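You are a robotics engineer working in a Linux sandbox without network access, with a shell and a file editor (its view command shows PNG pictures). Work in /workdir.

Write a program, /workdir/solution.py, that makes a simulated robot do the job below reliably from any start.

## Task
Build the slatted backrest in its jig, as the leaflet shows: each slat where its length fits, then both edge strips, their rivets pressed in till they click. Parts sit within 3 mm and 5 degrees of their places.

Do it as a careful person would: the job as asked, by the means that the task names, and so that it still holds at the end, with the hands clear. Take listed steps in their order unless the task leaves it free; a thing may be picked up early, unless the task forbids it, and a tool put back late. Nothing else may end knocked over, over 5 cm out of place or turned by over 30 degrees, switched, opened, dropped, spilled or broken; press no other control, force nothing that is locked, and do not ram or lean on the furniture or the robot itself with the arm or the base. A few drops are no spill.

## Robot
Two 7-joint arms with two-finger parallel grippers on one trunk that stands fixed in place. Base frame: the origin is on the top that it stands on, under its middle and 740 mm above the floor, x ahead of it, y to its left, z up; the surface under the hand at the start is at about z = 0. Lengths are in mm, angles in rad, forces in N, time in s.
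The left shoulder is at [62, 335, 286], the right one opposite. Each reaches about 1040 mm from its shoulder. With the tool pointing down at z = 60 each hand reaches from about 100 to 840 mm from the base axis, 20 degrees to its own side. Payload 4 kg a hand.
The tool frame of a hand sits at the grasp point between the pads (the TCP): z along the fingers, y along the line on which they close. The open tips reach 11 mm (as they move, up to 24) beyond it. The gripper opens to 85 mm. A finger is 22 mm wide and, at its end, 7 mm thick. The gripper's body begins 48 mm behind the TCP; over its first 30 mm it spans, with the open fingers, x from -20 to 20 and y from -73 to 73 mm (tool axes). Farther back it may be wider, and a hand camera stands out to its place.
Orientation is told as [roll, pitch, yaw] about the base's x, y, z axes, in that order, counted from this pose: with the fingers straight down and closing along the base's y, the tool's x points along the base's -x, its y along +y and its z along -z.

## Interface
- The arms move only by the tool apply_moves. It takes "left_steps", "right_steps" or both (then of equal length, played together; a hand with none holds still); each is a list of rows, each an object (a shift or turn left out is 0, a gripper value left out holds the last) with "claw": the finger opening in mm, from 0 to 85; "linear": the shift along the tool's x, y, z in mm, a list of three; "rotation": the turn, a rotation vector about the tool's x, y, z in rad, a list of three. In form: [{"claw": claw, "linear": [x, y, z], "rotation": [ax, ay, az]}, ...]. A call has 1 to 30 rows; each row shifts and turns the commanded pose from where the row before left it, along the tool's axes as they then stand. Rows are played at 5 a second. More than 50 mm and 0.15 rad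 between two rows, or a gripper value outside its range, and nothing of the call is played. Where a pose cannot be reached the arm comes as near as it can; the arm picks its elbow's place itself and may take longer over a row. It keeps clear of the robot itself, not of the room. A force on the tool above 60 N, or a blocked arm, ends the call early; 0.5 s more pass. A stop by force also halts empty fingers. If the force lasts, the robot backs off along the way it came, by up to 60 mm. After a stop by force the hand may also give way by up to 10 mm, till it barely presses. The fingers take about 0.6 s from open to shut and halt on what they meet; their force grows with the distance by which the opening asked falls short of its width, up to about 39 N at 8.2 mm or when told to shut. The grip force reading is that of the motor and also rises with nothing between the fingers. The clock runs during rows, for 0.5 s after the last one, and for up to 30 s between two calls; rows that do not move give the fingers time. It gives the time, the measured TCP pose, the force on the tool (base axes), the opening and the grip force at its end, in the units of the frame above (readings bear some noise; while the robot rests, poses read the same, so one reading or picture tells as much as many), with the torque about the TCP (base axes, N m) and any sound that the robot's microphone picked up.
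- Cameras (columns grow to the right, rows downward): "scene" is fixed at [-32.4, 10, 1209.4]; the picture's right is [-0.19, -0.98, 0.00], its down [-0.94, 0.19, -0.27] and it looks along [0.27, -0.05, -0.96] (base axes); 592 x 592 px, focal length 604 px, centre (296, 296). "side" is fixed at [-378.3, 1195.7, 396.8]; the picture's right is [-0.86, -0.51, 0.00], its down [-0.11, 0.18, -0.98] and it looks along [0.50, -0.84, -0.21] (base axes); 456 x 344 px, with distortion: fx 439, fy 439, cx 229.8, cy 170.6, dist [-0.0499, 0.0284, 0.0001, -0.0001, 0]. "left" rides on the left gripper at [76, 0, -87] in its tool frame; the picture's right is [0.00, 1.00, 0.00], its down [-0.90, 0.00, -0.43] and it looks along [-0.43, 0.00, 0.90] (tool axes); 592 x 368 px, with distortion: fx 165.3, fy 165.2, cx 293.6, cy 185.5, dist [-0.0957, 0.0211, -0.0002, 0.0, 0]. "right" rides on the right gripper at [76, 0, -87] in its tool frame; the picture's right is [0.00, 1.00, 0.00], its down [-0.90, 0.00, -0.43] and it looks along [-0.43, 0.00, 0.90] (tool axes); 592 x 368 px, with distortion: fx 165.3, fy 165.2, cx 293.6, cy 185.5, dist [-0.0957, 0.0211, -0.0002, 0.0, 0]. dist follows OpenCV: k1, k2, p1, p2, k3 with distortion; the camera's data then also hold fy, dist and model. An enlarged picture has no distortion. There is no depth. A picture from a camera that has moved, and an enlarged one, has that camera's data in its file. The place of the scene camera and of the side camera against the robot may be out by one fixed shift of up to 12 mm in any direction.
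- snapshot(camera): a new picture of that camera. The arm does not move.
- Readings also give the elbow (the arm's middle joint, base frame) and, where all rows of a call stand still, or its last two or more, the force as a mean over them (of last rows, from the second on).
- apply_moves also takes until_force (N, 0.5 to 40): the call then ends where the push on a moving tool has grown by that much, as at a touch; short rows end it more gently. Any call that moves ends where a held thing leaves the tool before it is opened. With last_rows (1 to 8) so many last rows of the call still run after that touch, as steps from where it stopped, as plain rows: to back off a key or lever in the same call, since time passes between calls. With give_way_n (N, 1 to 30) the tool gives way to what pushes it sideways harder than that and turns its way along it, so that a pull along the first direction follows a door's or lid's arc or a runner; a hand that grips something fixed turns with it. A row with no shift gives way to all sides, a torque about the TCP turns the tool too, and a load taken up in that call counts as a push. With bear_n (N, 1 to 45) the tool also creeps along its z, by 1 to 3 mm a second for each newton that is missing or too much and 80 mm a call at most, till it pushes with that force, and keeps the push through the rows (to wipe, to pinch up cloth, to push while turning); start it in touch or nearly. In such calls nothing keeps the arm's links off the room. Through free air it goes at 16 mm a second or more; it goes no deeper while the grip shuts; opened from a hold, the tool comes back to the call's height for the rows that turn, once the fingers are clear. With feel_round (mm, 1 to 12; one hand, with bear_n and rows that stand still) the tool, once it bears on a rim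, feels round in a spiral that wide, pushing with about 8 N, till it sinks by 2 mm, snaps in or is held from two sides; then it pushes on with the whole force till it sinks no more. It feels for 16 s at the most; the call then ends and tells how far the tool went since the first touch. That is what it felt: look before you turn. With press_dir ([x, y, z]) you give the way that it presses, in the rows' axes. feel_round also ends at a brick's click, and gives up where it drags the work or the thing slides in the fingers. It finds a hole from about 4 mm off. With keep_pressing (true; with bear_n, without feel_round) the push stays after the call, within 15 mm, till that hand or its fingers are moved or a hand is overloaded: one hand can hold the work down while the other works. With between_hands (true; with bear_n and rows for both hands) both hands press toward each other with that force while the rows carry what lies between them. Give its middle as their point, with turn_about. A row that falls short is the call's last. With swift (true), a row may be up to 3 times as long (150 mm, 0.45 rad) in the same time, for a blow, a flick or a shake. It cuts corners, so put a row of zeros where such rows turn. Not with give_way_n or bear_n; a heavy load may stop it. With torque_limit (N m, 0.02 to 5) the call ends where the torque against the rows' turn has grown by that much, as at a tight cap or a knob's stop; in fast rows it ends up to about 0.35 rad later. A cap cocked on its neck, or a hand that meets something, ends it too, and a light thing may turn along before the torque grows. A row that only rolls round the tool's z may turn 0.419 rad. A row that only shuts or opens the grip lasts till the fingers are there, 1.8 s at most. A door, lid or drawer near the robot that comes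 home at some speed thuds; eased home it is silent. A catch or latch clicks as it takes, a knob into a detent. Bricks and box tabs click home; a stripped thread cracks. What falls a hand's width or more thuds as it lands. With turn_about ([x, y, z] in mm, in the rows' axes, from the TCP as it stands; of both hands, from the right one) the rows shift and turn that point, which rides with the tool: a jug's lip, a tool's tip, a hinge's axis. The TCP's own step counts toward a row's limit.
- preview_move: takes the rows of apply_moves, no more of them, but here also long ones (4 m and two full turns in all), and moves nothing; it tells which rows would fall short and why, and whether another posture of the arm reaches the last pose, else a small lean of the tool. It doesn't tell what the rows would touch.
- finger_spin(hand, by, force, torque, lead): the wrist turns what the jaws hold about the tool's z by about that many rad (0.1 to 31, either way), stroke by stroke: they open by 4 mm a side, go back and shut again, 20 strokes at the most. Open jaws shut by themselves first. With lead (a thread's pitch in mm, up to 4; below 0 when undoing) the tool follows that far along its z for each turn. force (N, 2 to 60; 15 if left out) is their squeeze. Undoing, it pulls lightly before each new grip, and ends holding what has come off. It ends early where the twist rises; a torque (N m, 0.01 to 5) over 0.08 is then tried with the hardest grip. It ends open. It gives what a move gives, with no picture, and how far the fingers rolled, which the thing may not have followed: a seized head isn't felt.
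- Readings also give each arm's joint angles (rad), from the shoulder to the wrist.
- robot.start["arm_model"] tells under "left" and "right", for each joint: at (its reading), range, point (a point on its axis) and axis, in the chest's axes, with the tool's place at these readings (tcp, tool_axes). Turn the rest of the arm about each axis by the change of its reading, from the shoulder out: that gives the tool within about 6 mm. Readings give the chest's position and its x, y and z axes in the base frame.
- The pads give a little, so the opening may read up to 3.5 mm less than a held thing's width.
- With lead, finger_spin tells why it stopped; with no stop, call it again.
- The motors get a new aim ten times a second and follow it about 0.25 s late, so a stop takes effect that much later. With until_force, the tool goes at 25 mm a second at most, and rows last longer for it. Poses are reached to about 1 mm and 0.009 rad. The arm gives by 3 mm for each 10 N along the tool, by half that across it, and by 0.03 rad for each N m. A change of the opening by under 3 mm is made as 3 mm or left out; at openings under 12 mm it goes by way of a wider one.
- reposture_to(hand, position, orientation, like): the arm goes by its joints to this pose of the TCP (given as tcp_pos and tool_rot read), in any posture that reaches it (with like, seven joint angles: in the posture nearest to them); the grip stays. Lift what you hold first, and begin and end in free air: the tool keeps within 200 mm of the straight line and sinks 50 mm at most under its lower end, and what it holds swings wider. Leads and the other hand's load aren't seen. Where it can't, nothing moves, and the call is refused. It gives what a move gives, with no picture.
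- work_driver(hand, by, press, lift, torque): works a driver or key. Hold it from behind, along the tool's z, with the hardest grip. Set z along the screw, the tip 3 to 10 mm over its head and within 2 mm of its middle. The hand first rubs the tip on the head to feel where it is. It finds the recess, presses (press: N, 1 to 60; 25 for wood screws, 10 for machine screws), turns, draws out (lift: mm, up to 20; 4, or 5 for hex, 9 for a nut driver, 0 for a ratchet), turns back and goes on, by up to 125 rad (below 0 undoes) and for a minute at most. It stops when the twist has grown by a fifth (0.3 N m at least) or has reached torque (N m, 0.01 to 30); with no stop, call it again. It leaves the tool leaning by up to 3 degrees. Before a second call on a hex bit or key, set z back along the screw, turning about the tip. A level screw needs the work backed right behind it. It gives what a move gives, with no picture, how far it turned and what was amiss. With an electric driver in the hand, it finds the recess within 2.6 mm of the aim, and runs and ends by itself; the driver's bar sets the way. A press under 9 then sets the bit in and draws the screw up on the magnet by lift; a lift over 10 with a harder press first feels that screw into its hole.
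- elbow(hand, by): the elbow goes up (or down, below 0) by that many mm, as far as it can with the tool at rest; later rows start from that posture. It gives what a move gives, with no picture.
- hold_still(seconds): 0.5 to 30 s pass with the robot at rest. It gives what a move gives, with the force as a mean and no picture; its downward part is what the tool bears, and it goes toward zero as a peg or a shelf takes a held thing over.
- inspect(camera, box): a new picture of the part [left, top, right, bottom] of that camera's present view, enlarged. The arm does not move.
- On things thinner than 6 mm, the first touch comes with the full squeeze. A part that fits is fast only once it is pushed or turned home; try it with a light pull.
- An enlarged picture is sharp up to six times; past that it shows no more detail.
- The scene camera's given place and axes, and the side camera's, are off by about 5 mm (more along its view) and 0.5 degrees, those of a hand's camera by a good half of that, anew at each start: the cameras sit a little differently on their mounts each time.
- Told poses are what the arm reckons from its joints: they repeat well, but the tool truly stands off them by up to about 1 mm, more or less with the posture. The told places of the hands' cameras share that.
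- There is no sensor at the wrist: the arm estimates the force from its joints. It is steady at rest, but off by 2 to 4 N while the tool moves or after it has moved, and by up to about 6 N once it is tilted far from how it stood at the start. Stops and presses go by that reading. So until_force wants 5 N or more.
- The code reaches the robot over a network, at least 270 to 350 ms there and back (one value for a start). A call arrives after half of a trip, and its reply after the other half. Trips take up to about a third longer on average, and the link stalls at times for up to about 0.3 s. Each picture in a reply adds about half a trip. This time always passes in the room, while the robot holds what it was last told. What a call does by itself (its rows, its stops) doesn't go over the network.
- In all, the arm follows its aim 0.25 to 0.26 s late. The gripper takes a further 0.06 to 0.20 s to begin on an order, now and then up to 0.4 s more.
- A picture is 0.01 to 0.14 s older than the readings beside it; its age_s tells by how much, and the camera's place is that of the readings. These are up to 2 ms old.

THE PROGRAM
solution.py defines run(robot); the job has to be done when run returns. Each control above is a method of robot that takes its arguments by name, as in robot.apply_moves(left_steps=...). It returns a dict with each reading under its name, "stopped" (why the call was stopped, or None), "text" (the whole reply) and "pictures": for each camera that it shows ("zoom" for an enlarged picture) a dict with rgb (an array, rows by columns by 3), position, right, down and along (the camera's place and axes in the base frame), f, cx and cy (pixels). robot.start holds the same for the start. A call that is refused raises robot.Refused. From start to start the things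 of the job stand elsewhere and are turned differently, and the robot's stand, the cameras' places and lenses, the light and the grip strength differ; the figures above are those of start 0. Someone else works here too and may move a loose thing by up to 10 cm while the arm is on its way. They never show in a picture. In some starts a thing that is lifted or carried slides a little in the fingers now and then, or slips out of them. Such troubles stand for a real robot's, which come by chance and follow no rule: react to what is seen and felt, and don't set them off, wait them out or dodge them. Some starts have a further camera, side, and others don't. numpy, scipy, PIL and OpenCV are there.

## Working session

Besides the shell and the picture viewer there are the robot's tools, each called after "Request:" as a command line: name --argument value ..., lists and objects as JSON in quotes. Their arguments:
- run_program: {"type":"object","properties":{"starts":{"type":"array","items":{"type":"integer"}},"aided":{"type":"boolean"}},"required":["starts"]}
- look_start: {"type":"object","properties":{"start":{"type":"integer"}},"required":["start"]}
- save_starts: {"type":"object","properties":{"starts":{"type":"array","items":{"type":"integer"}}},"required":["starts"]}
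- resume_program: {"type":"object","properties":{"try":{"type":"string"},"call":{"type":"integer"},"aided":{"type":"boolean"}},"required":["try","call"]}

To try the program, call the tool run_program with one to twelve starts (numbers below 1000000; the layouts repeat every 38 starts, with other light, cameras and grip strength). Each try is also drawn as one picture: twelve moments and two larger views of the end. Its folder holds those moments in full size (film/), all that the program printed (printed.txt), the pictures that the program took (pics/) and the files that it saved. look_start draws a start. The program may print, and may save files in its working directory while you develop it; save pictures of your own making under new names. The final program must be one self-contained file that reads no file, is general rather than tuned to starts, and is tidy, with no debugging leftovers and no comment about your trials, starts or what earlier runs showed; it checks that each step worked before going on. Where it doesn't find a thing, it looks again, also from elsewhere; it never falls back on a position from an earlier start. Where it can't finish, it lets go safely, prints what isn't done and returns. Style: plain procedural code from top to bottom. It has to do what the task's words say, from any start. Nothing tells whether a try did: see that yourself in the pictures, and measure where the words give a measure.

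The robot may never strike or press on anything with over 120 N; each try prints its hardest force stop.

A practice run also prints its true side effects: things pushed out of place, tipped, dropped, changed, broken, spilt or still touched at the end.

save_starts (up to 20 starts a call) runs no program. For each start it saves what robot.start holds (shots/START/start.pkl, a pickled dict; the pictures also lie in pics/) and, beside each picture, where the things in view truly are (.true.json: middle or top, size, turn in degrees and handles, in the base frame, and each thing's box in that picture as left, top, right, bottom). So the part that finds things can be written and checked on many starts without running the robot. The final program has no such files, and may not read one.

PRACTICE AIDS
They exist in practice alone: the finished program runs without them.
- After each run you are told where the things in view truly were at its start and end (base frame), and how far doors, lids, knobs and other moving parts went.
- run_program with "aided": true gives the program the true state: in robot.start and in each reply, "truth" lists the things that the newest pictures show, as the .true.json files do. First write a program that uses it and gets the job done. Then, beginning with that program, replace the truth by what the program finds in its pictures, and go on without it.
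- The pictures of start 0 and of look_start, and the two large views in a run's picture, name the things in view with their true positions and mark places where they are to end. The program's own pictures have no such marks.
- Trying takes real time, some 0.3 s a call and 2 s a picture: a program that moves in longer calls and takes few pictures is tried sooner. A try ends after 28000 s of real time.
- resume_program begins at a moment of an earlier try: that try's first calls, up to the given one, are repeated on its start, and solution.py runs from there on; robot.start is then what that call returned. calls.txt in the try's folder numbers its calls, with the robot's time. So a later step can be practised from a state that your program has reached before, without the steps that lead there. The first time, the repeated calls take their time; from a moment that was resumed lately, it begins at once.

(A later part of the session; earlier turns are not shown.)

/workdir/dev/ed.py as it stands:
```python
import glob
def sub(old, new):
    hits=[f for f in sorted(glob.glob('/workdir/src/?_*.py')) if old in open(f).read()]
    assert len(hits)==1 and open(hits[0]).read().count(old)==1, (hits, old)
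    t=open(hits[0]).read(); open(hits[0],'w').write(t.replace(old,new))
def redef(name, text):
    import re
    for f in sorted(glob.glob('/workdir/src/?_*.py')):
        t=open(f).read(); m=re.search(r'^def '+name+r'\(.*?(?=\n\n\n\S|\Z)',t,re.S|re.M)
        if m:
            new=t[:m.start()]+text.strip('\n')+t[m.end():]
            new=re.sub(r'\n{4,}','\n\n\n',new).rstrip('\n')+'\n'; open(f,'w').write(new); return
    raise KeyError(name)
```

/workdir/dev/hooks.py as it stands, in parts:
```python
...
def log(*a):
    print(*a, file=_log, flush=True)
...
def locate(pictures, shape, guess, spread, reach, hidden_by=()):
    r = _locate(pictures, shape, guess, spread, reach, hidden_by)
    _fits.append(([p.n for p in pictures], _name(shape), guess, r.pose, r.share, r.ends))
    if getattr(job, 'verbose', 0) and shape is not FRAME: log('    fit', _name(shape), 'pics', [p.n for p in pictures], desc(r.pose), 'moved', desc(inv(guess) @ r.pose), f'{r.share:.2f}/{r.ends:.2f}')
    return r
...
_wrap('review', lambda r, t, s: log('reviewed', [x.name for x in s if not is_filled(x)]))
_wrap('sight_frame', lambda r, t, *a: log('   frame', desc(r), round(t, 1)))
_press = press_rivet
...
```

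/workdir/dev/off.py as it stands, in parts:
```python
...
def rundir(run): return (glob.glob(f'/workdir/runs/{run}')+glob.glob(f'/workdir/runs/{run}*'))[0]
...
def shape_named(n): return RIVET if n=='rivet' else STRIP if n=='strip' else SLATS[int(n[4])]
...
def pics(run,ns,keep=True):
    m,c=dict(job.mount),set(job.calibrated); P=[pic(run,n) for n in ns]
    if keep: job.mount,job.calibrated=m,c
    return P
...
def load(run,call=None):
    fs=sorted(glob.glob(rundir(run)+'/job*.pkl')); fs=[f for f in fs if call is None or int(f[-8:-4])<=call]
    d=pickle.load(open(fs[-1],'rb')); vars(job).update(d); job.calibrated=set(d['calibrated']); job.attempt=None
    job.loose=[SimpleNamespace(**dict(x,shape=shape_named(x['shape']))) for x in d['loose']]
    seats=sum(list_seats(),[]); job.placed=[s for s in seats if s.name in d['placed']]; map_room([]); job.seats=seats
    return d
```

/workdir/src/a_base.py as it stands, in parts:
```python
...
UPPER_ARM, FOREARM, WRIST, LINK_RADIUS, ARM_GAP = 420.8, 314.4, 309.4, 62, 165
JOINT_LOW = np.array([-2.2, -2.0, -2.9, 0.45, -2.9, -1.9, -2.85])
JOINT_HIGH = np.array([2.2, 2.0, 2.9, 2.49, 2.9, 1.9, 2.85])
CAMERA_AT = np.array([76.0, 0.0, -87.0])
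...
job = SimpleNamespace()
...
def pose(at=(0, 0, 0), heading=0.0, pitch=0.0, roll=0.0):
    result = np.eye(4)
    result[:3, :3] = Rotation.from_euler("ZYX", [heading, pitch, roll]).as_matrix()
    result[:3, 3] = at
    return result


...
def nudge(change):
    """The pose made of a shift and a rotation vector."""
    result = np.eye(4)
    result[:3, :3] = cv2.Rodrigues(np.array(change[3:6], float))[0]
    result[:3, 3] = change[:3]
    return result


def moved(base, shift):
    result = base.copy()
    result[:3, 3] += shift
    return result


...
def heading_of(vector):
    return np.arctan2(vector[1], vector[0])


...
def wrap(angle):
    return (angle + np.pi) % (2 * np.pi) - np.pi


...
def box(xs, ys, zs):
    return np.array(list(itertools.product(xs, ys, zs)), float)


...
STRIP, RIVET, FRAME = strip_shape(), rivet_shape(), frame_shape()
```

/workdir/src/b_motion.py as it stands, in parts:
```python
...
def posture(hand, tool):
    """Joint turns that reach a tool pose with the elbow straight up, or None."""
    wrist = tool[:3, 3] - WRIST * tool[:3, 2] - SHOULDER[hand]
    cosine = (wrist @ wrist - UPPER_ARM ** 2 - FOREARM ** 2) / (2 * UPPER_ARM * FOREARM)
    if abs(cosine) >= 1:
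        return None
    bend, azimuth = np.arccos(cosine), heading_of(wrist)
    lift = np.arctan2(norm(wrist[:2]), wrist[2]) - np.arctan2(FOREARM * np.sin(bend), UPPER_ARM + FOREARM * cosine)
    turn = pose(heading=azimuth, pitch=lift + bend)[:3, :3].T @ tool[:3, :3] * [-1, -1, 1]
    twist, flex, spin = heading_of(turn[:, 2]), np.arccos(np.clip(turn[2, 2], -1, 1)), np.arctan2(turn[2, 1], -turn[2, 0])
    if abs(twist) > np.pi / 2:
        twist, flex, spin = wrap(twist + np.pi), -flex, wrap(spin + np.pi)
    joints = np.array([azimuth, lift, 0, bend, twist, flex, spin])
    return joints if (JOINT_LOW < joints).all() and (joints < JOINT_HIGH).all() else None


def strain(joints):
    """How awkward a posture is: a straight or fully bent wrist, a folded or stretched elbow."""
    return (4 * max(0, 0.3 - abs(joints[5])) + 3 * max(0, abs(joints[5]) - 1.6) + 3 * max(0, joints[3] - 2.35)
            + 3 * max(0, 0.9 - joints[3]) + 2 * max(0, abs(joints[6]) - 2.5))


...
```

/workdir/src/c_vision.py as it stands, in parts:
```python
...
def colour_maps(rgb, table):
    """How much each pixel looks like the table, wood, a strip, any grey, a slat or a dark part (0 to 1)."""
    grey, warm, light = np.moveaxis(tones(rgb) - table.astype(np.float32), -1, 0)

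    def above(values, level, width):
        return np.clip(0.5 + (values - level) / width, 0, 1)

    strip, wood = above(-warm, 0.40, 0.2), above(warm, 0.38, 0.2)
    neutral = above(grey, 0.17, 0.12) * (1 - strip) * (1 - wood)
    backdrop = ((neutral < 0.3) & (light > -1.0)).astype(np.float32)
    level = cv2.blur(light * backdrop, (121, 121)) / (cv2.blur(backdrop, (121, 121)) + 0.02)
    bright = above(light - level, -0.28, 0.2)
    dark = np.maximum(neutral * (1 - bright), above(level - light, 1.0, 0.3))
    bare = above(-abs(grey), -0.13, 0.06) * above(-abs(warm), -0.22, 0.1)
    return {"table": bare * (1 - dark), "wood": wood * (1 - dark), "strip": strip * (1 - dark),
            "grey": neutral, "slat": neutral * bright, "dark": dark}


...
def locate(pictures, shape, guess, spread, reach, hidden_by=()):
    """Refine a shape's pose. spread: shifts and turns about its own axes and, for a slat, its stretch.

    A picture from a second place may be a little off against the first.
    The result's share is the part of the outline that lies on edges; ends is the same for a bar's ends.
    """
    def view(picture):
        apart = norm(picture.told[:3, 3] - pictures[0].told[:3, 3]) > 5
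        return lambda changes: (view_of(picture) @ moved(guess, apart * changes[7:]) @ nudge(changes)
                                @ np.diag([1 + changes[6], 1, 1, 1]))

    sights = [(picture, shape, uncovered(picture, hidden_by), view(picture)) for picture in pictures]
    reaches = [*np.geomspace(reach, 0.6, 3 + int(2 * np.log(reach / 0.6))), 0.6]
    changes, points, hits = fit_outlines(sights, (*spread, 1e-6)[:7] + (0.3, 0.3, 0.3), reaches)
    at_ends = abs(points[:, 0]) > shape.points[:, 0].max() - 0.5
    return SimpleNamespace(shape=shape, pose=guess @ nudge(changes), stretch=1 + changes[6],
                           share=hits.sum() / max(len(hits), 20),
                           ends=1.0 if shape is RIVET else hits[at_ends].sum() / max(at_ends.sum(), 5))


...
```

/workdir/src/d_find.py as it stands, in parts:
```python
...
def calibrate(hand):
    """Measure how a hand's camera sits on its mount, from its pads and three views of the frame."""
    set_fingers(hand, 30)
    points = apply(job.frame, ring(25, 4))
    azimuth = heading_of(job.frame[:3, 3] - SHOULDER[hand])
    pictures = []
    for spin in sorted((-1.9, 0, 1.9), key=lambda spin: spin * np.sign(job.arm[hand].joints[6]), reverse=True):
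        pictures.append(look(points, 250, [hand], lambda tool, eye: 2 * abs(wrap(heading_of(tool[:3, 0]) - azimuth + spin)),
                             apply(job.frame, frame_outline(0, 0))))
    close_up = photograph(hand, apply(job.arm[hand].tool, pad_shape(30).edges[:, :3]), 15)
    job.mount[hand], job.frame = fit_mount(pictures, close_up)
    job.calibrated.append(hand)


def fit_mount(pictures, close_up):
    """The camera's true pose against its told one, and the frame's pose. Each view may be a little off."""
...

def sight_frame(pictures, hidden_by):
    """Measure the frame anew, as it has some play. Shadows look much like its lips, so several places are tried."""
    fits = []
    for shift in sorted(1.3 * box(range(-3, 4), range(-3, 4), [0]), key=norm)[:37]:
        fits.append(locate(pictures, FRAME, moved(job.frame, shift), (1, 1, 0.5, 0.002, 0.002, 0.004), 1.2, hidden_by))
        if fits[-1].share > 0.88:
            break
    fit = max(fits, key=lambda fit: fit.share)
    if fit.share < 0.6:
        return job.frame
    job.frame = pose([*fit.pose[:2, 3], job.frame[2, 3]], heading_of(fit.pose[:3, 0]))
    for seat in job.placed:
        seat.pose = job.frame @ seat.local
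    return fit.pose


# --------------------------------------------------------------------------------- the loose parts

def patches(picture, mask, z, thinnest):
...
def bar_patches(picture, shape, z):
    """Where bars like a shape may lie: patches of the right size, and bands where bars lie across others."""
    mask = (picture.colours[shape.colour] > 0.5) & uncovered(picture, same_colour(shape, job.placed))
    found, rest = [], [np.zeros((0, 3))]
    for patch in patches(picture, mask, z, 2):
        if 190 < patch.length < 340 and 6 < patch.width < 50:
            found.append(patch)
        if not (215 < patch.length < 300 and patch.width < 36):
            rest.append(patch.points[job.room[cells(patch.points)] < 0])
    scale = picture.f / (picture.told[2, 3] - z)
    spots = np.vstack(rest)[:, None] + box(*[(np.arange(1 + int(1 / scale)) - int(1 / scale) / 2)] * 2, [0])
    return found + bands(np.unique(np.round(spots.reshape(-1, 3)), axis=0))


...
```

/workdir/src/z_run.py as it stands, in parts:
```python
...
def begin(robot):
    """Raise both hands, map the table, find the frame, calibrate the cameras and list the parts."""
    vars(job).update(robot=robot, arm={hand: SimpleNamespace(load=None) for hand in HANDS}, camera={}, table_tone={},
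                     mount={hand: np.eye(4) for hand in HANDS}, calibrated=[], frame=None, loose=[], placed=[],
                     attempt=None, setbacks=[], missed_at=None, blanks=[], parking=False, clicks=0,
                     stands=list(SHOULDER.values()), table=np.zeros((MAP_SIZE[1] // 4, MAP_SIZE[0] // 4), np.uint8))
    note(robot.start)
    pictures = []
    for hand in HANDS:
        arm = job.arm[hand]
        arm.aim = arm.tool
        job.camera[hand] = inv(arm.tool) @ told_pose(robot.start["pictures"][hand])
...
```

```bash
cd /workdir; cp -r src /tmp/src_022; python - <<'E'
exec(open('/workdir/dev/ed.py').read())
sub('''    if abs(twist) > np.pi / 2:
        twist, flex, spin = wrap(twist + np.pi), -flex, wrap(spin + np.pi)
''','')
sub('''    """Joint turns that reach a tool pose with the elbow straight up, or None."""''','''    """Joint turns that reach a tool pose with the elbow straight up and the wrist bent downward, or None."""''')
sub('''JOINT_LOW = np.array([-2.2, -2.0, -2.9, 0.45, -2.9, -1.9, -2.85])
JOINT_HIGH = np.array([2.2, 2.0, 2.9, 2.49, 2.9, 1.9, 2.85])''','''JOINT_LOW = np.array([-2.2, -2.0, -2.9, 0.45, -1.6, 0.15, -2.85])
JOINT_HIGH = np.array([2.2, 2.0, 2.9, 2.49, 1.6, 1.9, 2.85])''')
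sub('''(4 * max(0, 0.3 - abs(joints[5])) + 3 * max(0, abs(joints[5]) - 1.6)''','''(4 * max(0, 0.35 - joints[5]) + 3 * max(0, joints[5] - 1.6)''')
sub('''"strip": strip * (1 - dark),
            "grey"''','''"blue": strip * (1 - dark),
            "strip": above(-warm, 0.14, 0.2), "grey"''')
sub('''    """How much each pixel looks like the table, wood, a strip, any grey, a slat or a dark part (0 to 1)."""''','''    """How much each pixel looks like each kind of thing (0 to 1). A strip is blue, but in glare only just."""''')
sub('''    mask = (picture.colours[shape.colour] > 0.5) & uncovered''','''    mask = (picture.colours["blue" if shape is STRIP else "slat"] > 0.5) & uncovered''')
sub('''    at_ends = abs(points[:, 0]) > shape.points[:, 0].max() - 0.5
    return SimpleNamespace(shape=shape, pose=guess @ nudge(changes), stretch=1 + changes[6],''','''    at_ends = abs(points[:, 0]) > shape.points[:, 0].max() - np.where(abs(points[:, 1]) < 4, 15, 0.5)
    return SimpleNamespace(shape=shape, pose=guess @ nudge(changes), stretch=1 + changes[6], hits=hits.sum(),''')
sub('''    job.mount[hand], job.frame = fit_mount(pictures, close_up)
''','''    job.mount[hand], job.frame = fit_mount(pictures, close_up)
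    job.jig[hand] = job.frame
''')
sub("calibrated=[], frame=None,","calibrated=[], frame=None, jig={},")
redef('sight_frame','''
def sight_frame(pictures, hidden_by):
    """Measure the frame anew within its play in the jig. Shadows look much like its lips, so several places are tried."""
    jig, fits = job.jig[pictures[0].hand], []
    for guess in [job.frame] + [moved(jig, shift) for shift in sorted(1.3 * box(range(-2, 3), range(-2, 3), [0]), key=norm)[:21]]:
        fit = locate(pictures, FRAME, guess, (1, 1, 0.5, 0.002, 0.002, 0.004), 1.2, hidden_by)
        if norm(fit.pose[:2, 3] - jig[:2, 3]) < 4 and fit.share > 0.5:
            fits.append(fit)
            if fit.share > 0.88 and fit.hits >= max(other.hits for other in fits):
                break
    if not fits:
        return job.frame
    fit = max(fits, key=lambda fit: fit.hits * fit.share)
    job.frame = pose([*fit.pose[:2, 3], job.frame[2, 3]], heading_of(fit.pose[:3, 0]))
    for seat in job.placed:
        seat.pose = job.frame @ seat.local
    return fit.pose
''')
E
cat >> dev/off.py <<'E'
def jigs(run):
    job.jig={}
    for h,v in re.findall(r'calibrated (\w+) .*frame \[(.*)\]',open(rundir(run)+'/log.txt').read()):
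        v=np.array(v.split(),float); job.jig[h]=pose(v[:3],*np.radians(v[3:]))
def load_pic(run,n):
    fs=[f for f in sorted(glob.glob(rundir(run)+'/job*.pkl'))]; best=None
    for f in fs:
        if pickle.load(open(f,'rb'))['n']<=n: best=f
    d=load(run,int(best[-8:-4])); jigs(run); return d
E
cat > dev/r1.py <<'E'
# replay of sight_bar fits: python dev/r1.py RUN ...
exec(open('/workdir/dev/off.py').read())
import multiprocessing as mp
def one(run):
    F=pickle.load(open(rundir(run)+'/fits.pkl','rb')); seen=set(); out=[]; jigs(run)
    snaps=[(pickle.load(open(f,'rb'))['n'],int(f[-8:-4])) for f in sorted(glob.glob(rundir(run)+'/job*.pkl'))]; cur=None; frame=None
    for i,(ps,name,g,T,sh,e) in enumerate(F):
        if len(ps)!=2 or name in('frame','rivet') or tuple(ps) in seen or not any(f[0]==ps and f[1]=='frame' for f in F[i:i+5]): continue
        seen.add(tuple(ps)); c=[c for n,c in snaps if n<=ps[0]]
        if not c: continue
        if c[-1]!=cur:
            cur=c[-1]; load(run,cur)
            if frame is not None:
                job.frame=frame
                for s in job.placed: s.pose=frame@s.local
        P=pics(run,ps)
        if norm(P[0].told[:3,3]-P[1].told[:3,3])>5: continue
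        bar=locate(P,shape_named(name),g,(2,1,1.5,0.01,0.02,0.01),3)
        got=[]; L=locate
        def spy(*a,**k): r=L(*a,**k); got.append(r); return r
        globals()['locate']=spy; fr=sight_frame(P,job.placed+[bar]); globals()['locate']=L; frame=job.frame
        f=[x for x in got if x.pose is fr]
        out.append((ps[0],P[0].hand[0],name,sh,bar.share,e,bar.ends,*(fr-job.jig[P[0].hand])[:2,3],f[0].share if f else 0,f[0].hits if f else 0,len(got),norm((bar.pose-T)[:3,3])))
    return run,out
with mp.Pool(2) as Pl:
    for run,out in Pl.imap(one,sys.argv[1:]):
        A=np.array([o[3:] for o in out]); print(run,len(out),'bar share old/new min',A[:,0].min().round(2),A[:,1].min().round(2),'mean',A[:,:2].mean(0),'ends min',A[:,2:4].min(0),'frame share',np.percentile(A[:,6],[0,10,50]),'range',A[:,4:6].min(0),A[:,4:6].max(0))
        prev=None
        for o in out:
            if o[4]<0.72 or o[6]<0.6 or o[9]<0.7 or (prev and prev[1]==o[1] and norm(np.array(o[7:9])-prev[7:9])>1.3): print('    ',o[:3],np.array(o[3:]))
            prev=o
E
time python dev/r1.py 022_start9 022_start1 022_start13 022_start27 022_start2 022_start0 022_start14 | cut -c1-200
```

```text
022_start9 37 bar share old/new min 0.69 0.85 mean [0.94 0.96] ends min [1. 1.] frame share [0.76 0.92 0.99] range [-0.59 -0.59] [1.21 0.7 ]
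022_start1 52 bar share old/new min 0.76 0.82 mean [0.97 0.98] ends min [0.42 0.77] frame share [0.67 0.72 0.89] range [-0.75 -1.8 ] [1.73 0.99]
     (44, 'r', 'slat2') [  0.98   0.98   1.     1.     0.98  -0.54   0.95 108.     2.     0.  ]
     (48, 'r', 'slat3') [ 0.98  0.99  1.    1.    0.13  0.97  0.9  92.    5.    0.06]
     (80, 'r', 'slat5') [ 1.    1.    1.    1.    1.04  0.94  0.82 75.   22.    0.02]
     (82, 'r', 'slat5') [ 0.99  0.99  1.    1.    1.03 -1.39  0.72 78.   22.    0.4 ]
     (88, 'r', 'slat5') [ 0.99  0.99  1.    1.    1.11 -0.84  0.68 60.   22.    0.01]
     (90, 'r', 'slat5') [ 0.99  0.99  1.    1.    1.16  0.29  0.67 60.   22.    0.05]
     (92, 'r', 'slat5') [ 0.99  0.99  1.    1.    1.27 -0.77  0.69 55.   22.    0.12]
     (98, 'r', 'slat5') [ 0.99  1.    1.    1.    1.    0.99  0.76 71.   22.    0.05]
022_start13 39 bar share old/new min 0.85 0.8 mean [0.98 0.97] ends min [1.   0.76] frame share [0.74 0.86 0.97] range [-0.46 -0.7 ] [2.77 0.64]
     (48, 'r', 'slat2') [ 0.99  0.99  1.    1.    2.77 -0.22  0.74 73.   22.    0.01]
022_start27 40 bar share old/new min 0.86 0.83 mean [0.97 0.96] ends min [0. 0.] frame share [0.88 0.89 0.96] range [-0.85 -0.6 ] [1.26 2.12]
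     (100, 'r', 'slat6') [ 0.99  0.99  1.    1.    0.99  1.82  0.9  61.    5.    0.05]
     (102, 'r', 'slat6') [ 0.86  0.86  0.    0.    0.96  1.86  0.92 72.    1.    0.1 ]
     (107, 'r', 'slat6') [ 0.99  0.99  1.    1.    1.12 -0.27  1.   70.    2.    0.  ]
     (109, 'r', 'slat6') [ 0.91  0.91  1.    1.    0.64  1.99  1.   62.    5.    0.05]
022_start2 34 bar share old/new min 0.94 0.94 mean [0.99 0.99] ends min [1. 1.] frame share [0.78 0.9  0.93] range [-0.51 -0.12] [1.06 1.15]
     (98, 'r', 'strip') [ 0.99  1.    1.    1.   -0.38  0.61  1.   68.    2.    0.01]
022_start0 8 bar share old/new min 0.98 0.98 mean [0.99 0.99] ends min [1. 1.] frame share [0.77 0.85 0.92] range [-0.9   0.32] [-0.43  0.99]
022_start14 16 bar share old/new min 0.97 0.97 mean [0.99 0.99] ends min [1. 1.] frame share [0.88 0.9  0.95] range [-0.69 -0.77] [ 0.77 -0.  ]
real	0m20.556s
user	0m39.349s
sys	0m0.780s
```

```bash
cd /workdir; wc -l src/*.py; cat src/a_base.py src/b_motion.py
```

```text
  253 src/a_base.py
  315 src/b_motion.py
  227 src/c_vision.py
  456 src/d_find.py
  211 src/e_grips.py
  167 src/f_seats.py
  160 src/z_run.py
 1789 total
"""Build the slatted backrest: seven slats, two edge strips and four push rivets.

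The hand cameras find and measure everything by fitting the outlines of the known parts to the
pictures. Lengths are in mm and angles in rad; a pose is a 4 x 4 matrix in the base frame.
"""
import contextlib
import functools
import heapq
import itertools
from types import SimpleNamespace

import cv2
import numpy as np
from numpy.linalg import inv, norm
from scipy import ndimage
from scipy.spatial.transform import Rotation

HANDS = ("right", "left")
UP = np.array([0.0, 0.0, 1.0])

# The parts. The frame's x points to its TOP end, and its z counts from the face under the strips.
SLAT_LENGTHS = 229.25 + 9.55 * np.arange(7)
SLAT_WIDTH, SLAT_PAD, SLAT_THICK, SLAT_HEIGHT = 20.0, 19.0, 7.5, 27.0
STRIP_LENGTH, STRIP_WIDTH, STRIP_THICK, STRIP_HOLE = 246.2, 24.0, 8.0, 112.6
HEAD_RADIUS, HEAD_THICK, DOME, SHANK_RADIUS, SHANK = 7.45, 6.0, 2.4, 2.9, 16.0
FRAME_END, FRAME_SIDE, FRAME_TAPER, FRAME_HEIGHT, FRAME_RIM = 130.1, 142.15, 0.17, 24.2, 3.35
POCKET_PITCH, POCKET_DEPTH, POCKET_PLAY = 28.0, 7.5, 0.55
HOLES = np.array([[111, -106.1, 0], [-111, -143.9, 0], [111, 106.1, 0], [-111, 143.9, 0]])

# The arms. SIGNS turns joint readings into turns about z, y, z, y, z, y, z from the shoulder out.
SHOULDER = {"right": np.array([60.0, -330.0, 285.7]), "left": np.array([60.0, 330.0, 285.7])}
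SIGNS = {"right": np.array([1, 1, -1, 1, -1, 1, -1]), "left": np.array([-1, 1, 1, 1, 1, 1, 1])}
UPPER_ARM, FOREARM, WRIST, LINK_RADIUS, ARM_GAP = 420.8, 314.4, 309.4, 62, 165
JOINT_LOW = np.array([-2.2, -2.0, -2.9, 0.45, -1.6, 0.15, -2.85])
JOINT_HIGH = np.array([2.2, 2.0, 2.9, 2.49, 1.6, 1.9, 2.85])
CAMERA_AT = np.array([76.0, 0.0, -87.0])
FLIP = np.diag([-1.0, 1.0, -1.0, 1.0])  # The tool's axes at told angles of zero.

# The height map. What is not seen to be table counts as TALL, and what lies beyond the table as a WALL.
MAP_ORIGIN, MAP_SIZE = np.array([-300, -1200]), (1300, 2300)
TABLE, TALL, WALL = -1.0, 280.0, 3000.0
POSTS = [((0, 0), 58), ((60, -330), 50), ((60, 330), 50)]  # The robot's trunk and the feet of its arms.

# All that is known during a run; run() fills it.
job = SimpleNamespace()


class Setback(Exception):
    """A step did not work; the part in question is to be looked for and tried again."""


# ---------------------------------------------------------------------------------------- poses

def pose(at=(0, 0, 0), heading=0.0, pitch=0.0, roll=0.0):
    result = np.eye(4)
    result[:3, :3] = Rotation.from_euler("ZYX", [heading, pitch, roll]).as_matrix()
    result[:3, 3] = at
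    return result


def tool_pose(at, heading, lean=0.0, roll=0.0):
    """Fingers down with the camera on the side of heading; a positive lean raises the camera."""
    return pose(at, heading, -lean, np.pi + roll)


def nudge(change):
    """The pose made of a shift and a rotation vector."""
    result = np.eye(4)
    result[:3, :3] = cv2.Rodrigues(np.array(change[3:6], float))[0]
    result[:3, 3] = change[:3]
    return result


def moved(base, shift):
    result = base.copy()
    result[:3, 3] += shift
    return result


def apply(base, points):
    return np.asarray(points, float) @ base[:3, :3].T + base[:3, 3]


def heading_of(vector):
    return np.arctan2(vector[1], vector[0])


def towards(heading):
    return np.array([np.cos(heading), np.sin(heading), 0.0])


def wrap(angle):
    return (angle + np.pi) % (2 * np.pi) - np.pi


def unit(vectors):
    return vectors / np.maximum(norm(vectors, axis=-1, keepdims=True), 1e-9)


# --------------------------------------------------------------------------------------- shapes
# A shape has convex pieces (its volume) and edge samples. A sample holds a point, the edge's
# direction and the normals of the two faces that meet there. It is seen where just one of the
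# faces looks at the camera; the lip of a dark hollow is seen wherever its first face does.

def edge(start, end, first, second, step, lip=False):
    start, end = np.asarray(start, float), np.asarray(end, float)
    count = max(1, round(norm(end - start) / step))
    points = start + (np.arange(count)[:, None] + 0.5) / count * (end - start)
    return np.c_[points, np.tile(np.r_[unit(end - start), first, second, lip], (count, 1))]


def ring(radius, count):
    angles = np.arange(count) * 2 * np.pi / count
    return radius * np.c_[np.cos(angles), np.sin(angles), np.zeros(count)]


def hole_lip(centre, radius, face):
    points = centre + ring(radius, 20)
    return [edge(a, b, face, unit(centre - (a + b) / 2), 9, True)
            for a, b in zip(points, np.roll(points, -1, 0))]


def prism_edges(outline, depth, step):
    """Edges of an outline, listed anticlockwise about depth, that is swept along depth."""
    axis = unit(depth)
    ends = np.roll(outline, -1, 0)
    sides = unit(np.cross(ends - outline, axis))
    edges = []
    for a, b, side, before in zip(outline, ends, sides, np.roll(sides, 1, 0)):
        edges += [edge(a, b, -axis, side, step), edge(a + depth, b + depth, axis, side, step),
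                  edge(a, a + depth, side, before, step / 2)]
    return edges


def box(xs, ys, zs):
    return np.array(list(itertools.product(xs, ys, zs)), float)


def make_shape(colour, pieces, edges, **sizes):
    return SimpleNamespace(colour=colour, pieces=pieces, points=np.vstack(pieces), edges=np.vstack(edges), **sizes)


def slat_top(length, x):
    """Height of a slat's upper face above its feet."""
    rise = np.maximum(1 - (x / (length / 2 - SLAT_PAD)) ** 2, 0)
    return SLAT_THICK + (SLAT_HEIGHT - SLAT_THICK) * rise


def slat_shape(length):
    """A slat along x, arch up, with its origin between its feet."""
    xs = np.r_[-length / 2, np.linspace(-1, 1, 13) * (length / 2 - SLAT_PAD), length / 2]
    top = np.c_[xs, np.full(len(xs), -SLAT_WIDTH / 2), slat_top(length, xs)]
    bottom = top - SLAT_THICK * UP
    across = np.array([0, SLAT_WIDTH, 0])
    corners = np.stack([top, bottom, top + across, bottom + across], 1)
    sections = [np.linspace(first, second, 4) for first, second in zip(corners, corners[1:])]
    pieces = [np.vstack(section[k:k + 2]) for section in sections for k in range(3)]
    edges = prism_edges(np.vstack([top, bottom[::-1]]), across, 3)
    return make_shape("slat", pieces, edges, length=length, width=SLAT_WIDTH, height=SLAT_HEIGHT)


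def strip_shape():
    """A strip along x with its origin in the middle of its lower face."""
    corner = ring(5.0, 12)
    outline = np.array([corner[(3 * i + k) % 12] + [sx * (STRIP_LENGTH / 2 - 5), sy * (STRIP_WIDTH / 2 - 5), 0]
                        for i, (sx, sy) in enumerate(((1, 1), (-1, 1), (-1, -1), (1, -1))) for k in range(4)])
    edges = prism_edges(outline, STRIP_THICK * UP, 3)
    for x in (-STRIP_HOLE, STRIP_HOLE):
        edges += hole_lip(np.array([x, 0, STRIP_THICK]), 3.45, UP)
    xs = np.linspace(-0.5, 0.5, 34) * STRIP_LENGTH
    pieces = [box(pair, (-STRIP_WIDTH / 2, STRIP_WIDTH / 2), (0, STRIP_THICK)) for pair in zip(xs, xs[1:])]
    return make_shape("strip", pieces, edges, length=STRIP_LENGTH, width=STRIP_WIDTH, height=STRIP_THICK)


def rivet_shape():
    """A rivet with its origin in the middle of its head and its shank along x."""
    under, tip = HEAD_THICK / 2, HEAD_THICK / 2 + SHANK
    head = [(-under - DOME, 0.01), (-under - 0.8 * DOME, 3.3), (-under - 0.35 * DOME, 6), (-under, HEAD_RADIUS),
            (under, HEAD_RADIUS)]
    shank = [(under, SHANK_RADIUS), (tip - 2, SHANK_RADIUS), (tip, 1.8), (tip, 0.01)]
    circle = np.roll(ring(1.0, 36), 1, 1)
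    grid = np.array([radius * circle + [x, 0, 0] for x, radius in head + shank])
    ahead = np.roll(grid, -1, 1)
    faces = unit(np.cross((ahead - grid)[1:] + (ahead - grid)[:-1], grid[1:] - grid[:-1]))
    edges = []
    for i, k in itertools.product(range(len(faces)), range(36)):
        edges.append(edge(grid[i, k], grid[i + 1, k], faces[i, k], faces[i, k - 1], 1.0))
        if i not in (0, len(head)):
            edges.append(edge(grid[i, k], ahead[i, k], faces[i, k], faces[i - 1, k], 1.0))
    pieces = [grid[:len(head), ::3].reshape(-1, 3), grid[len(head):, ::6].reshape(-1, 3)]
    return make_shape("dark", pieces, edges, length=tip + under + DOME, width=2 * HEAD_RADIUS)


def frame_outline(inset, z):
    end, side = FRAME_END - inset, FRAME_SIDE - inset
    return np.array([[sx * end, sy * (side - FRAME_TAPER * sx * end), z]
                     for sx, sy in ((1, 1), (-1, 1), (-1, -1), (1, -1))])


def frame_shape():
    """The frame's rim, holes and pockets; the pieces also cover the jig and the rivet holder."""
    outer, rim, face, inner = (frame_outline(*a) for a in ((0, FRAME_RIM), (3, FRAME_RIM), (0, 0), (26, 0)))
    pieces, edges, rails = [], [], []
    for i in range(4):
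        side = unit(np.cross(outer[i] - outer[i - 1], UP))
        edges.append(edge(outer[i - 1], outer[i], UP, side, 2))
        edges += hole_lip(HOLES[i], 3.33, UP)
        pieces += [np.vstack([a[[i - 1, i]], b[[i - 1, i]]]) for a, b in ((outer, rim), (face, inner))]
        rails.append(np.vstack([outline[[i - 1, i]] * [1, 1, 0] + z * UP for outline in (outer, frame_outline(34, 0))
                                for z in (FRAME_RIM, 9 - FRAME_HEIGHT)]))
        pieces.append(box(outer[i, 0] + np.sign(outer[i, 0]) * np.array([-43, 13]),
                          outer[i, 1] + np.sign(outer[i, 1]) * np.array([-43, 13 + 6 * (outer[i, 0] > 0)]), [-5]))
    for slot, sy in itertools.product(range(7), (1, -1)):
        x, y = POCKET_PITCH * (3 - slot), sy * (SLAT_LENGTHS[slot] / 2 + POCKET_PLAY)
        half = SLAT_WIDTH / 2 + POCKET_PLAY
        edges.append(edge([x - 8, y, 0], [x + 8, y, 0], UP, [0, -sy, 0], 3, True))
        edges += [edge([x + sx * half, y - 2 * sy, 0], [x + sx * half, y - 13 * sy, 0], UP, [-sx, 0, 0], 3, True)
                  for sx in (1, -1)]
    pieces += [box((-148.5, 148.5), (-184, 184), [9 - FRAME_HEIGHT]), box((-125, 65), (-238, -212), [12 - FRAME_HEIGHT])]
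    return make_shape("grey", pieces, edges, rails=rails)


def tip_reach(opening):
    """How far the finger tips stand beyond the TCP."""
    return float(np.interp(opening, [0, 20, 40, 60, 85], [24.4, 24.3, 22.6, 19.2, 11.2]))


def gripper_pieces(opening):
    """Pads, fingers, linkages and palm in the tool frame."""
    y, z = opening / 2, tip_reach(opening)
    sections = [(11, [(y, z), (y + 6.5, z), (y + 6.5, z - 38), (y, z - 38)]),
                (8, [(y + 6, z - 7), (y + 14, z - 8), (y + 14, z - 45), (y + 6, z - 45)]),
                (19.5, [(y, z - 39), (y + 15, z - 36), (24, -88), (6, -88)]),
                (13, [(y + 8, z - 36), (y + 27, z - 42), (y / 4 + 64, z / 2 - 80), (58, -92), (15, -92)])]
    pieces = [np.array([[sx * half, sy * b, c] for sx in (1, -1) for b, c in section])
              for half, section in sections for sy in (1, -1)]
    return pieces + [np.vstack([box((-19, 19), (-15, 15), [-53.5]), box((-30, 30), (-42, 42), [-90])])]


def pad_shape(opening):
    """The camera's side of the two light pads in the tool frame."""
    y, z = opening / 2, tip_reach(opening) - 3.3
    edges = []
    for sy in (1, -1):
        outside = sy * (y + 6.5)
        edges += [edge([11, outside, z - 2], [11, outside, z - 32], [1, 0, 0], [0, sy, 0], 1, True),
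                  edge([11, sy * (y + 2), z - 33.95], [11, sy * (y + 6), z - 33.95], [1, 0, 0], -UP, 0.3, True),
                  edge([11, sy * (y + 2), z], [11, sy * (y + 6), z], [1, 0, 0], UP, 0.3)]
    return make_shape("dark", gripper_pieces(opening), edges)


SLATS = [slat_shape(length) for length in SLAT_LENGTHS]
STRIP, RIVET, FRAME = strip_shape(), rivet_shape(), frame_shape()
# ------------------------------------------------------------------------------ the arms' geometry

def posture(hand, tool):
    """Joint turns that reach a tool pose with the elbow straight up and the wrist bent downward, or None."""
    wrist = tool[:3, 3] - WRIST * tool[:3, 2] - SHOULDER[hand]
    cosine = (wrist @ wrist - UPPER_ARM ** 2 - FOREARM ** 2) / (2 * UPPER_ARM * FOREARM)
    if abs(cosine) >= 1:
        return None
    bend, azimuth = np.arccos(cosine), heading_of(wrist)
    lift = np.arctan2(norm(wrist[:2]), wrist[2]) - np.arctan2(FOREARM * np.sin(bend), UPPER_ARM + FOREARM * cosine)
    turn = pose(heading=azimuth, pitch=lift + bend)[:3, :3].T @ tool[:3, :3] * [-1, -1, 1]
    twist, flex, spin = heading_of(turn[:, 2]), np.arccos(np.clip(turn[2, 2], -1, 1)), np.arctan2(turn[2, 1], -turn[2, 0])
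    joints = np.array([azimuth, lift, 0, bend, twist, flex, spin])
    return joints if (JOINT_LOW < joints).all() and (joints < JOINT_HIGH).all() else None


def strain(joints):
    """How awkward a posture is: a straight or fully bent wrist, a folded or stretched elbow."""
    return (4 * max(0, 0.35 - joints[5]) + 3 * max(0, joints[5] - 1.6) + 3 * max(0, joints[3] - 2.35)
            + 3 * max(0, 0.9 - joints[3]) + 2 * max(0, abs(joints[6]) - 2.5))


def arm_places(hand, joints):
    """For rows of joint turns: points along the arm's links, the TCPs and the tool's axes."""
    upper = Rotation.from_euler("ZY", joints[:, :2])
    fore = upper * Rotation.from_euler("ZY", joints[:, 2:4])
    last = fore * Rotation.from_euler("ZYZ", joints[:, 4:])
    elbow = SHOULDER[hand] + upper.apply(UPPER_ARM * UP)
    wrist = elbow + fore.apply(FOREARM * UP)
    tcp = wrist + last.apply(WRIST * UP)
    links = np.concatenate([np.linspace(a, b, 6, axis=1) for a, b in (
        (SHOULDER[hand], elbow), (elbow, wrist), (wrist, wrist + 0.45 * (tcp - wrist)))], 1)
    return links, tcp, last.as_matrix() * [-1, -1, 1]


def point_cloud(pieces, step):
    return np.vstack([np.linspace(a, b, int(norm(b - a) / step) + 2)
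                      for piece in pieces for a, b in itertools.combinations(piece, 2)])


@functools.lru_cache(maxsize=None)
def hand_cloud(opening, step):
    """Points on the hand in the tool frame; step is their spacing on the fingers."""
    gripper = gripper_pieces(opening)
    body = [box((63, 98), (-18, 18), (-115, -80)), box((-55, -29), (-20, 20), (-122, -84)),
            box((0, 82), (-46, 46), (-168, -138))]
    rings = [ring(radius, 24) + z * UP for radius, z in ((39, -90), (39, -115), (47, -140), (47, -180))]
    return np.vstack([point_cloud(gripper[:4], step), point_cloud(gripper[4:] + body, 4 * step), *rings])


# ---------------------------------------------------------------------------------- the height map

def cells(points):
    places = np.round(points[..., :2] - MAP_ORIGIN).astype(int)
    return np.clip(places[..., 1], 0, MAP_SIZE[1] - 1), np.clip(places[..., 0], 0, MAP_SIZE[0] - 1)


def part_heights(margin, skip=None):
    """The height of the jig and the parts on each square millimetre, all widened by margin."""
    bodies = [(thing.shape, thing.pose) for thing in job.loose + job.placed if thing is not skip]
    if job.frame is not None:
        bodies.append((FRAME, job.frame))
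    heights = np.full(MAP_SIZE[::-1], TABLE, np.float32)
    for piece in sorted((apply(where, piece) for shape, where in bodies for piece in shape.pieces),
                        key=lambda piece: piece[:, 2].max()):
        fill(heights, piece[:, :2] - MAP_ORIGIN, float(piece[:, 2].max()))
    return cv2.dilate(heights, disc(margin))


def height_map(margin, skip=None):
    return np.maximum(part_heights(margin, skip), job.room)


def headroom(points, heights):
    """How far the lowest of the points stays above the map."""
    return (points[..., 2] - heights[cells(points)]).min()


def link_room(hand, links):
    """For each posture, by how much the arm's links keep off tall things and off the other arm's shoulder."""
    links = links[:, 3:]
    above = links[..., 2] - LINK_RADIUS - job.room_for_links[cells(links)]
    aside = norm((links - SHOULDER[other_hand(hand)])[..., :2], axis=2) - ARM_GAP
    return np.minimum(above, aside).min(1)


def links_clear(hand, links):
    """Whether the links keep off tall things and off the other arm, or at least get no nearer than at first."""
    other = other_hand(hand)
    theirs, tcp, _ = arm_places(other, job.arm[other].joints[None])
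    gaps = norm(links[:, :, None] - np.vstack([theirs[0], tcp]), axis=3).min((1, 2)) - ARM_GAP
    return all(room.min() > min(0, room[0] - 3) for room in (gaps, link_room(hand, links)))


def other_hand(hand):
    return HANDS[1 - HANDS.index(hand)]


def moving_cloud(hand, opening, load):
    cloud = hand_cloud(round(opening), 8)
    return cloud if load is None else np.vstack([cloud, apply(load.pose, load.shape.points)])


def travel_map():
    """Heights to stay above in free moves; low things that went unseen are cleared as well."""
    return np.maximum(height_map(8), 30) + 6


def hover_over(hand, tool, cloud, heights):
    """The lowest pose straight above a tool pose from which the arm can travel, or None."""
    rise = max(0.0, 3 - headroom(apply(tool, cloud), heights))
    hover = moved(tool, rise * UP)
    postures = [posture(hand, tool), posture(hand, hover)]
    if rise > 110 or any(joints is None for joints in postures):
        return None
    return hover if link_room(hand, arm_places(hand, np.array(postures))[0]).min() > 25 else None


# ------------------------------------------------------------------------------------------ motion

def note(reply):
    """Keep a reply's readings."""
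    for hand in HANDS:
        if hand + "_tcp_pos" in reply:
            arm = job.arm[hand]
            arm.tool = pose(reply[hand + "_tcp_pos"], *reply[hand + "_tool_rot"][::-1]) @ FLIP
            arm.joints = SIGNS[hand] * reply[hand + "_joint angles"]
            arm.opening, arm.squeeze = reply[hand + "_gripper_width"], reply[hand + "_grasp_force"]
            arm.force = np.array(reply[hand + "_contact_force"])
    job.clicks += any(line.startswith("heard") and ("snap" in line or "click" in line)
                      for line in reply["text"].splitlines())
    return reply


def check_load(hand, reply):
    """Raise a setback if the part in the hand has slipped out."""
    arm = job.arm[hand]
    if arm.load is not None and ("left the tool" in (reply["stopped"] or "") or arm.squeeze < 8
                                 or arm.opening < 0.4 * arm.load.width):
        job.missed_at, job.attempt, arm.load = (arm.tool @ arm.load.pose)[:3, 3], None, None
        raise Setback("the part slipped out of the fingers")


def slide(hand, target, step=15.0, rest=0, **options):
    """Move the tool straight to a pose. Gives the last reply; its "stopped" tells of a touch."""
    arm = job.arm[hand]
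    start = arm.aim
    change = inv(start) @ target
    turn = Rotation.from_matrix(change[:3, :3]).as_rotvec()
    count = int(max(1, np.ceil(norm(change[:3, 3]) / step), np.ceil(norm(turn) / 0.1)))
    rows = [{"linear": (change[:3, 3] @ nudge(np.r_[0, 0, 0, turn * i / count])[:3, :3] / count).tolist(),
             "rotation": (turn / count).tolist()} for i in range(count)] + [{}] * rest
    arm.aim = target
    for first in range(0, len(rows), 30):
        reply = note(job.robot.apply_moves(**{hand + "_steps": rows[first:first + 30]}, **options))
        if reply["stopped"]:
            line = target[:3, 3] - start[:3, 3]
            share = np.clip((arm.tool[:3, 3] - start[:3, 3]) @ line / max(line @ line, 1e-6), 0, 1)
            arm.aim = start @ nudge(share * np.r_[change[:3, 3], turn])
            break
    if norm(arm.aim[:3, 3] - arm.tool[:3, 3]) > 25:
        arm.aim = arm.tool
    check_load(hand, reply)
    return reply


def rise(hand, height, step=15.0):
    return slide(hand, moved(job.arm[hand].aim, height * UP), step)


def steer(hand, tool):
    """Move the tool a short way to a pose, and take up as much as can be of the arm's dead band."""
    arm = job.arm[hand]
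    slide(hand, tool, 8)
    for tolerance in (0.3, 0.35, 0.4, 0.5, 0.6):
        shift = apply(tool, 35 * UP) - apply(arm.tool, 35 * UP)
        turn = Rotation.from_matrix(arm.tool[:3, :3].T @ tool[:3, :3]).as_rotvec()
        turn[abs(turn) < 0.005] = 0
        if norm(shift[:2]) < tolerance and not turn.any():
            break
        slide(hand, moved(arm.aim, 0.6 * shift) @ nudge(np.r_[0, 0, 0, 0.5 * turn]))


def lower(hand, depth):
    """Go down by some way, but stop at whatever is met; tells whether there was something."""
    return bool(slide(hand, moved(job.arm[hand].aim, -depth * UP), 5, until_force=10)["stopped"])


def touch(hand, depth):
    """Go down slowly, by some way at the most; tells whether something was touched."""
    return bool(slide(hand, moved(job.arm[hand].aim, -depth * UP), 1.2, until_force=6)["stopped"])


def set_fingers(hand, opening):
    if abs(job.arm[hand].opening - opening) > 1:
        note(job.robot.apply_moves(**{hand + "_steps": [{"claw": float(opening)}]}))


def swing_is_clear(hand, first, second, cloud, heights):
    """Whether the even turn of all joints from one posture to another touches nothing."""
    joints = np.linspace(first, second, int(abs(second - first).sum() / 0.04) + 3)
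    links, tcp, axes = arm_places(hand, joints)
    line = np.linspace(tcp[0], tcp[-1], len(tcp))
    if norm(tcp - line, axis=1).max() > 170 or tcp[:, 2].min() < line[:, 2].min() - 35:
        return False
    points = cloud @ axes.transpose(0, 2, 1) + tcp[:, None]
    spare = (points[..., 2] - heights[cells(points)]).min(1)
    return spare.min() >= min(0, spare[0] - 1, spare[-1] - 1) and links_clear(hand, links)


def waypoints(hand, start, goal):
    """Tool poses by way of which the arm may get from one pose to another."""
    ends = [job.arm[hand].joints, posture(hand, goal)]
    poses = [moved(end, height * UP) for end in (start, goal) for height in (10, 25, 45, 80, 150, 260)]
    azimuths = [ends[0][0], ends[1][0], (ends[0][0] + ends[1][0]) / 2, 0.0]
    spins = [ends[0][6], ends[1][6], -np.pi / 2, 0.0, np.pi / 2]
    for azimuth, spin, radius, z in itertools.product(azimuths, spins, (265, 340, 420), (90, 130, 220, 340)):
        at = SHOULDER[hand] * [1, 1, 0] + radius * towards(azimuth) + z * UP
        poses.append(tool_pose(at, azimuth - spin))
    return poses


def plan(hand, goal, barred):
    """The tool poses of a free route to a goal, found by a best-first search, or None."""
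    arm = job.arm[hand]
    cloud, heights = moving_cloud(hand, arm.opening, arm.load), travel_map()
    stops = [(arm.tool, arm.joints), (goal, posture(hand, goal))]
    for tool in waypoints(hand, arm.tool, goal):
        joints = posture(hand, tool)
        if joints is not None and headroom(apply(tool, cloud), heights) > 0:
            stops.append((tool, joints))
    joints = np.array([stop[1] for stop in stops])
    costs = abs(joints[:, None] - joints).max(2) + 0.2 * abs(joints[:, None] - joints).sum(2) + 0.3
    if arm.load is not None:
        costs += np.array([max(0, stop[0][2, 3] - goal[2, 3]) / 80 for stop in stops])  # Parts are carried low.
    queue, reached = [(0.0, 0.0, [0])], set()
    for _ in range(6000):
        if not queue:
            break
        _, cost, route = heapq.heappop(queue)
        here = route[-1]
        if here in reached:
            continue
        if here and (len(route) == 2 and any(abs(joints[here] - refused).max() < 0.01 for refused in barred)
                     or not swing_is_clear(hand, joints[route[-2]], joints[here], cloud, heights)):
            continue
        if here == 1:
            return [stops[i] for i in route[1:]]
        reached.add(here)
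        for step in set(range(len(stops))) - reached:
            total = cost + costs[here, step]
            heapq.heappush(queue, (total + (step != 1) * costs[step, 1], total, route + [step]))
    return None


def lift_clear(hand):
    """Raise the hand till it and its load are above all that lies below them."""
    arm = job.arm[hand]
    need = 3 - headroom(apply(arm.aim, moving_cloud(hand, arm.opening, arm.load)), travel_map())
    if 2 < need < 120:
        rise(hand, need)


def travel(hand, goal):
    """Take the hand to a pose in free air by a route that touches nothing."""
    arm = job.arm[hand]
    lift_clear(hand)
    make_room(other_hand(hand), hand, goal)
    barred = []
    while len(barred) < 6:
        route = plan(hand, goal, barred)
        if route is None:
            break
        for tool, joints in route:
            try:
                reply = note(job.robot.reposture_to(
                    hand=hand, position=tool[:3, 3].tolist(), like=(SIGNS[hand] * joints).tolist(),
                    orientation=Rotation.from_matrix((tool @ FLIP)[:3, :3]).as_euler("xyz").tolist()))
            except job.robot.Refused:
                barred.append(joints)
                break
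            arm.aim = arm.tool if reply["stopped"] else tool
            check_load(hand, reply)
            if reply["stopped"]:
                raise Setback("the arm was stopped on its way")
        else:
            return
    raise Setback("no free route")


def make_room(hand, worker, goal):
    """Swing an idle arm outward if it stands near the way of the other one."""
    way = np.linspace(job.arm[worker].joints, posture(worker, goal), 5)
    links, tcp, _ = arm_places(worker, way)
    busy = np.vstack([links.reshape(-1, 3), tcp])

    def distance(joints):
        links, tcp, _ = arm_places(hand, joints[None])
        return norm(np.vstack([links[0], tcp])[:, None] - busy, axis=2).min()

    if job.parking or distance(job.arm[hand].joints) > 330:
        return
    cloud, heights = moving_cloud(hand, job.arm[hand].opening, None), travel_map()
    options = []
    for azimuth in np.radians(np.arange(0, 91, 15)) * np.sign(SHOULDER[hand][1]):
        tool = tool_pose(SHOULDER[hand] * [1, 1, 0] + 265 * towards(azimuth) + 340 * UP, azimuth)
        if hover_over(hand, tool, cloud, heights) is not None:
            options.append((min(distance(posture(hand, tool)), 450) - 10 * abs(azimuth), tool))
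    gap, tool = max(options, key=lambda option: option[0], default=(0, None))
    if gap > distance(job.arm[hand].joints) + 20:
        job.parking = True
        try:
            travel(hand, tool)
        finally:
            job.parking = False
```

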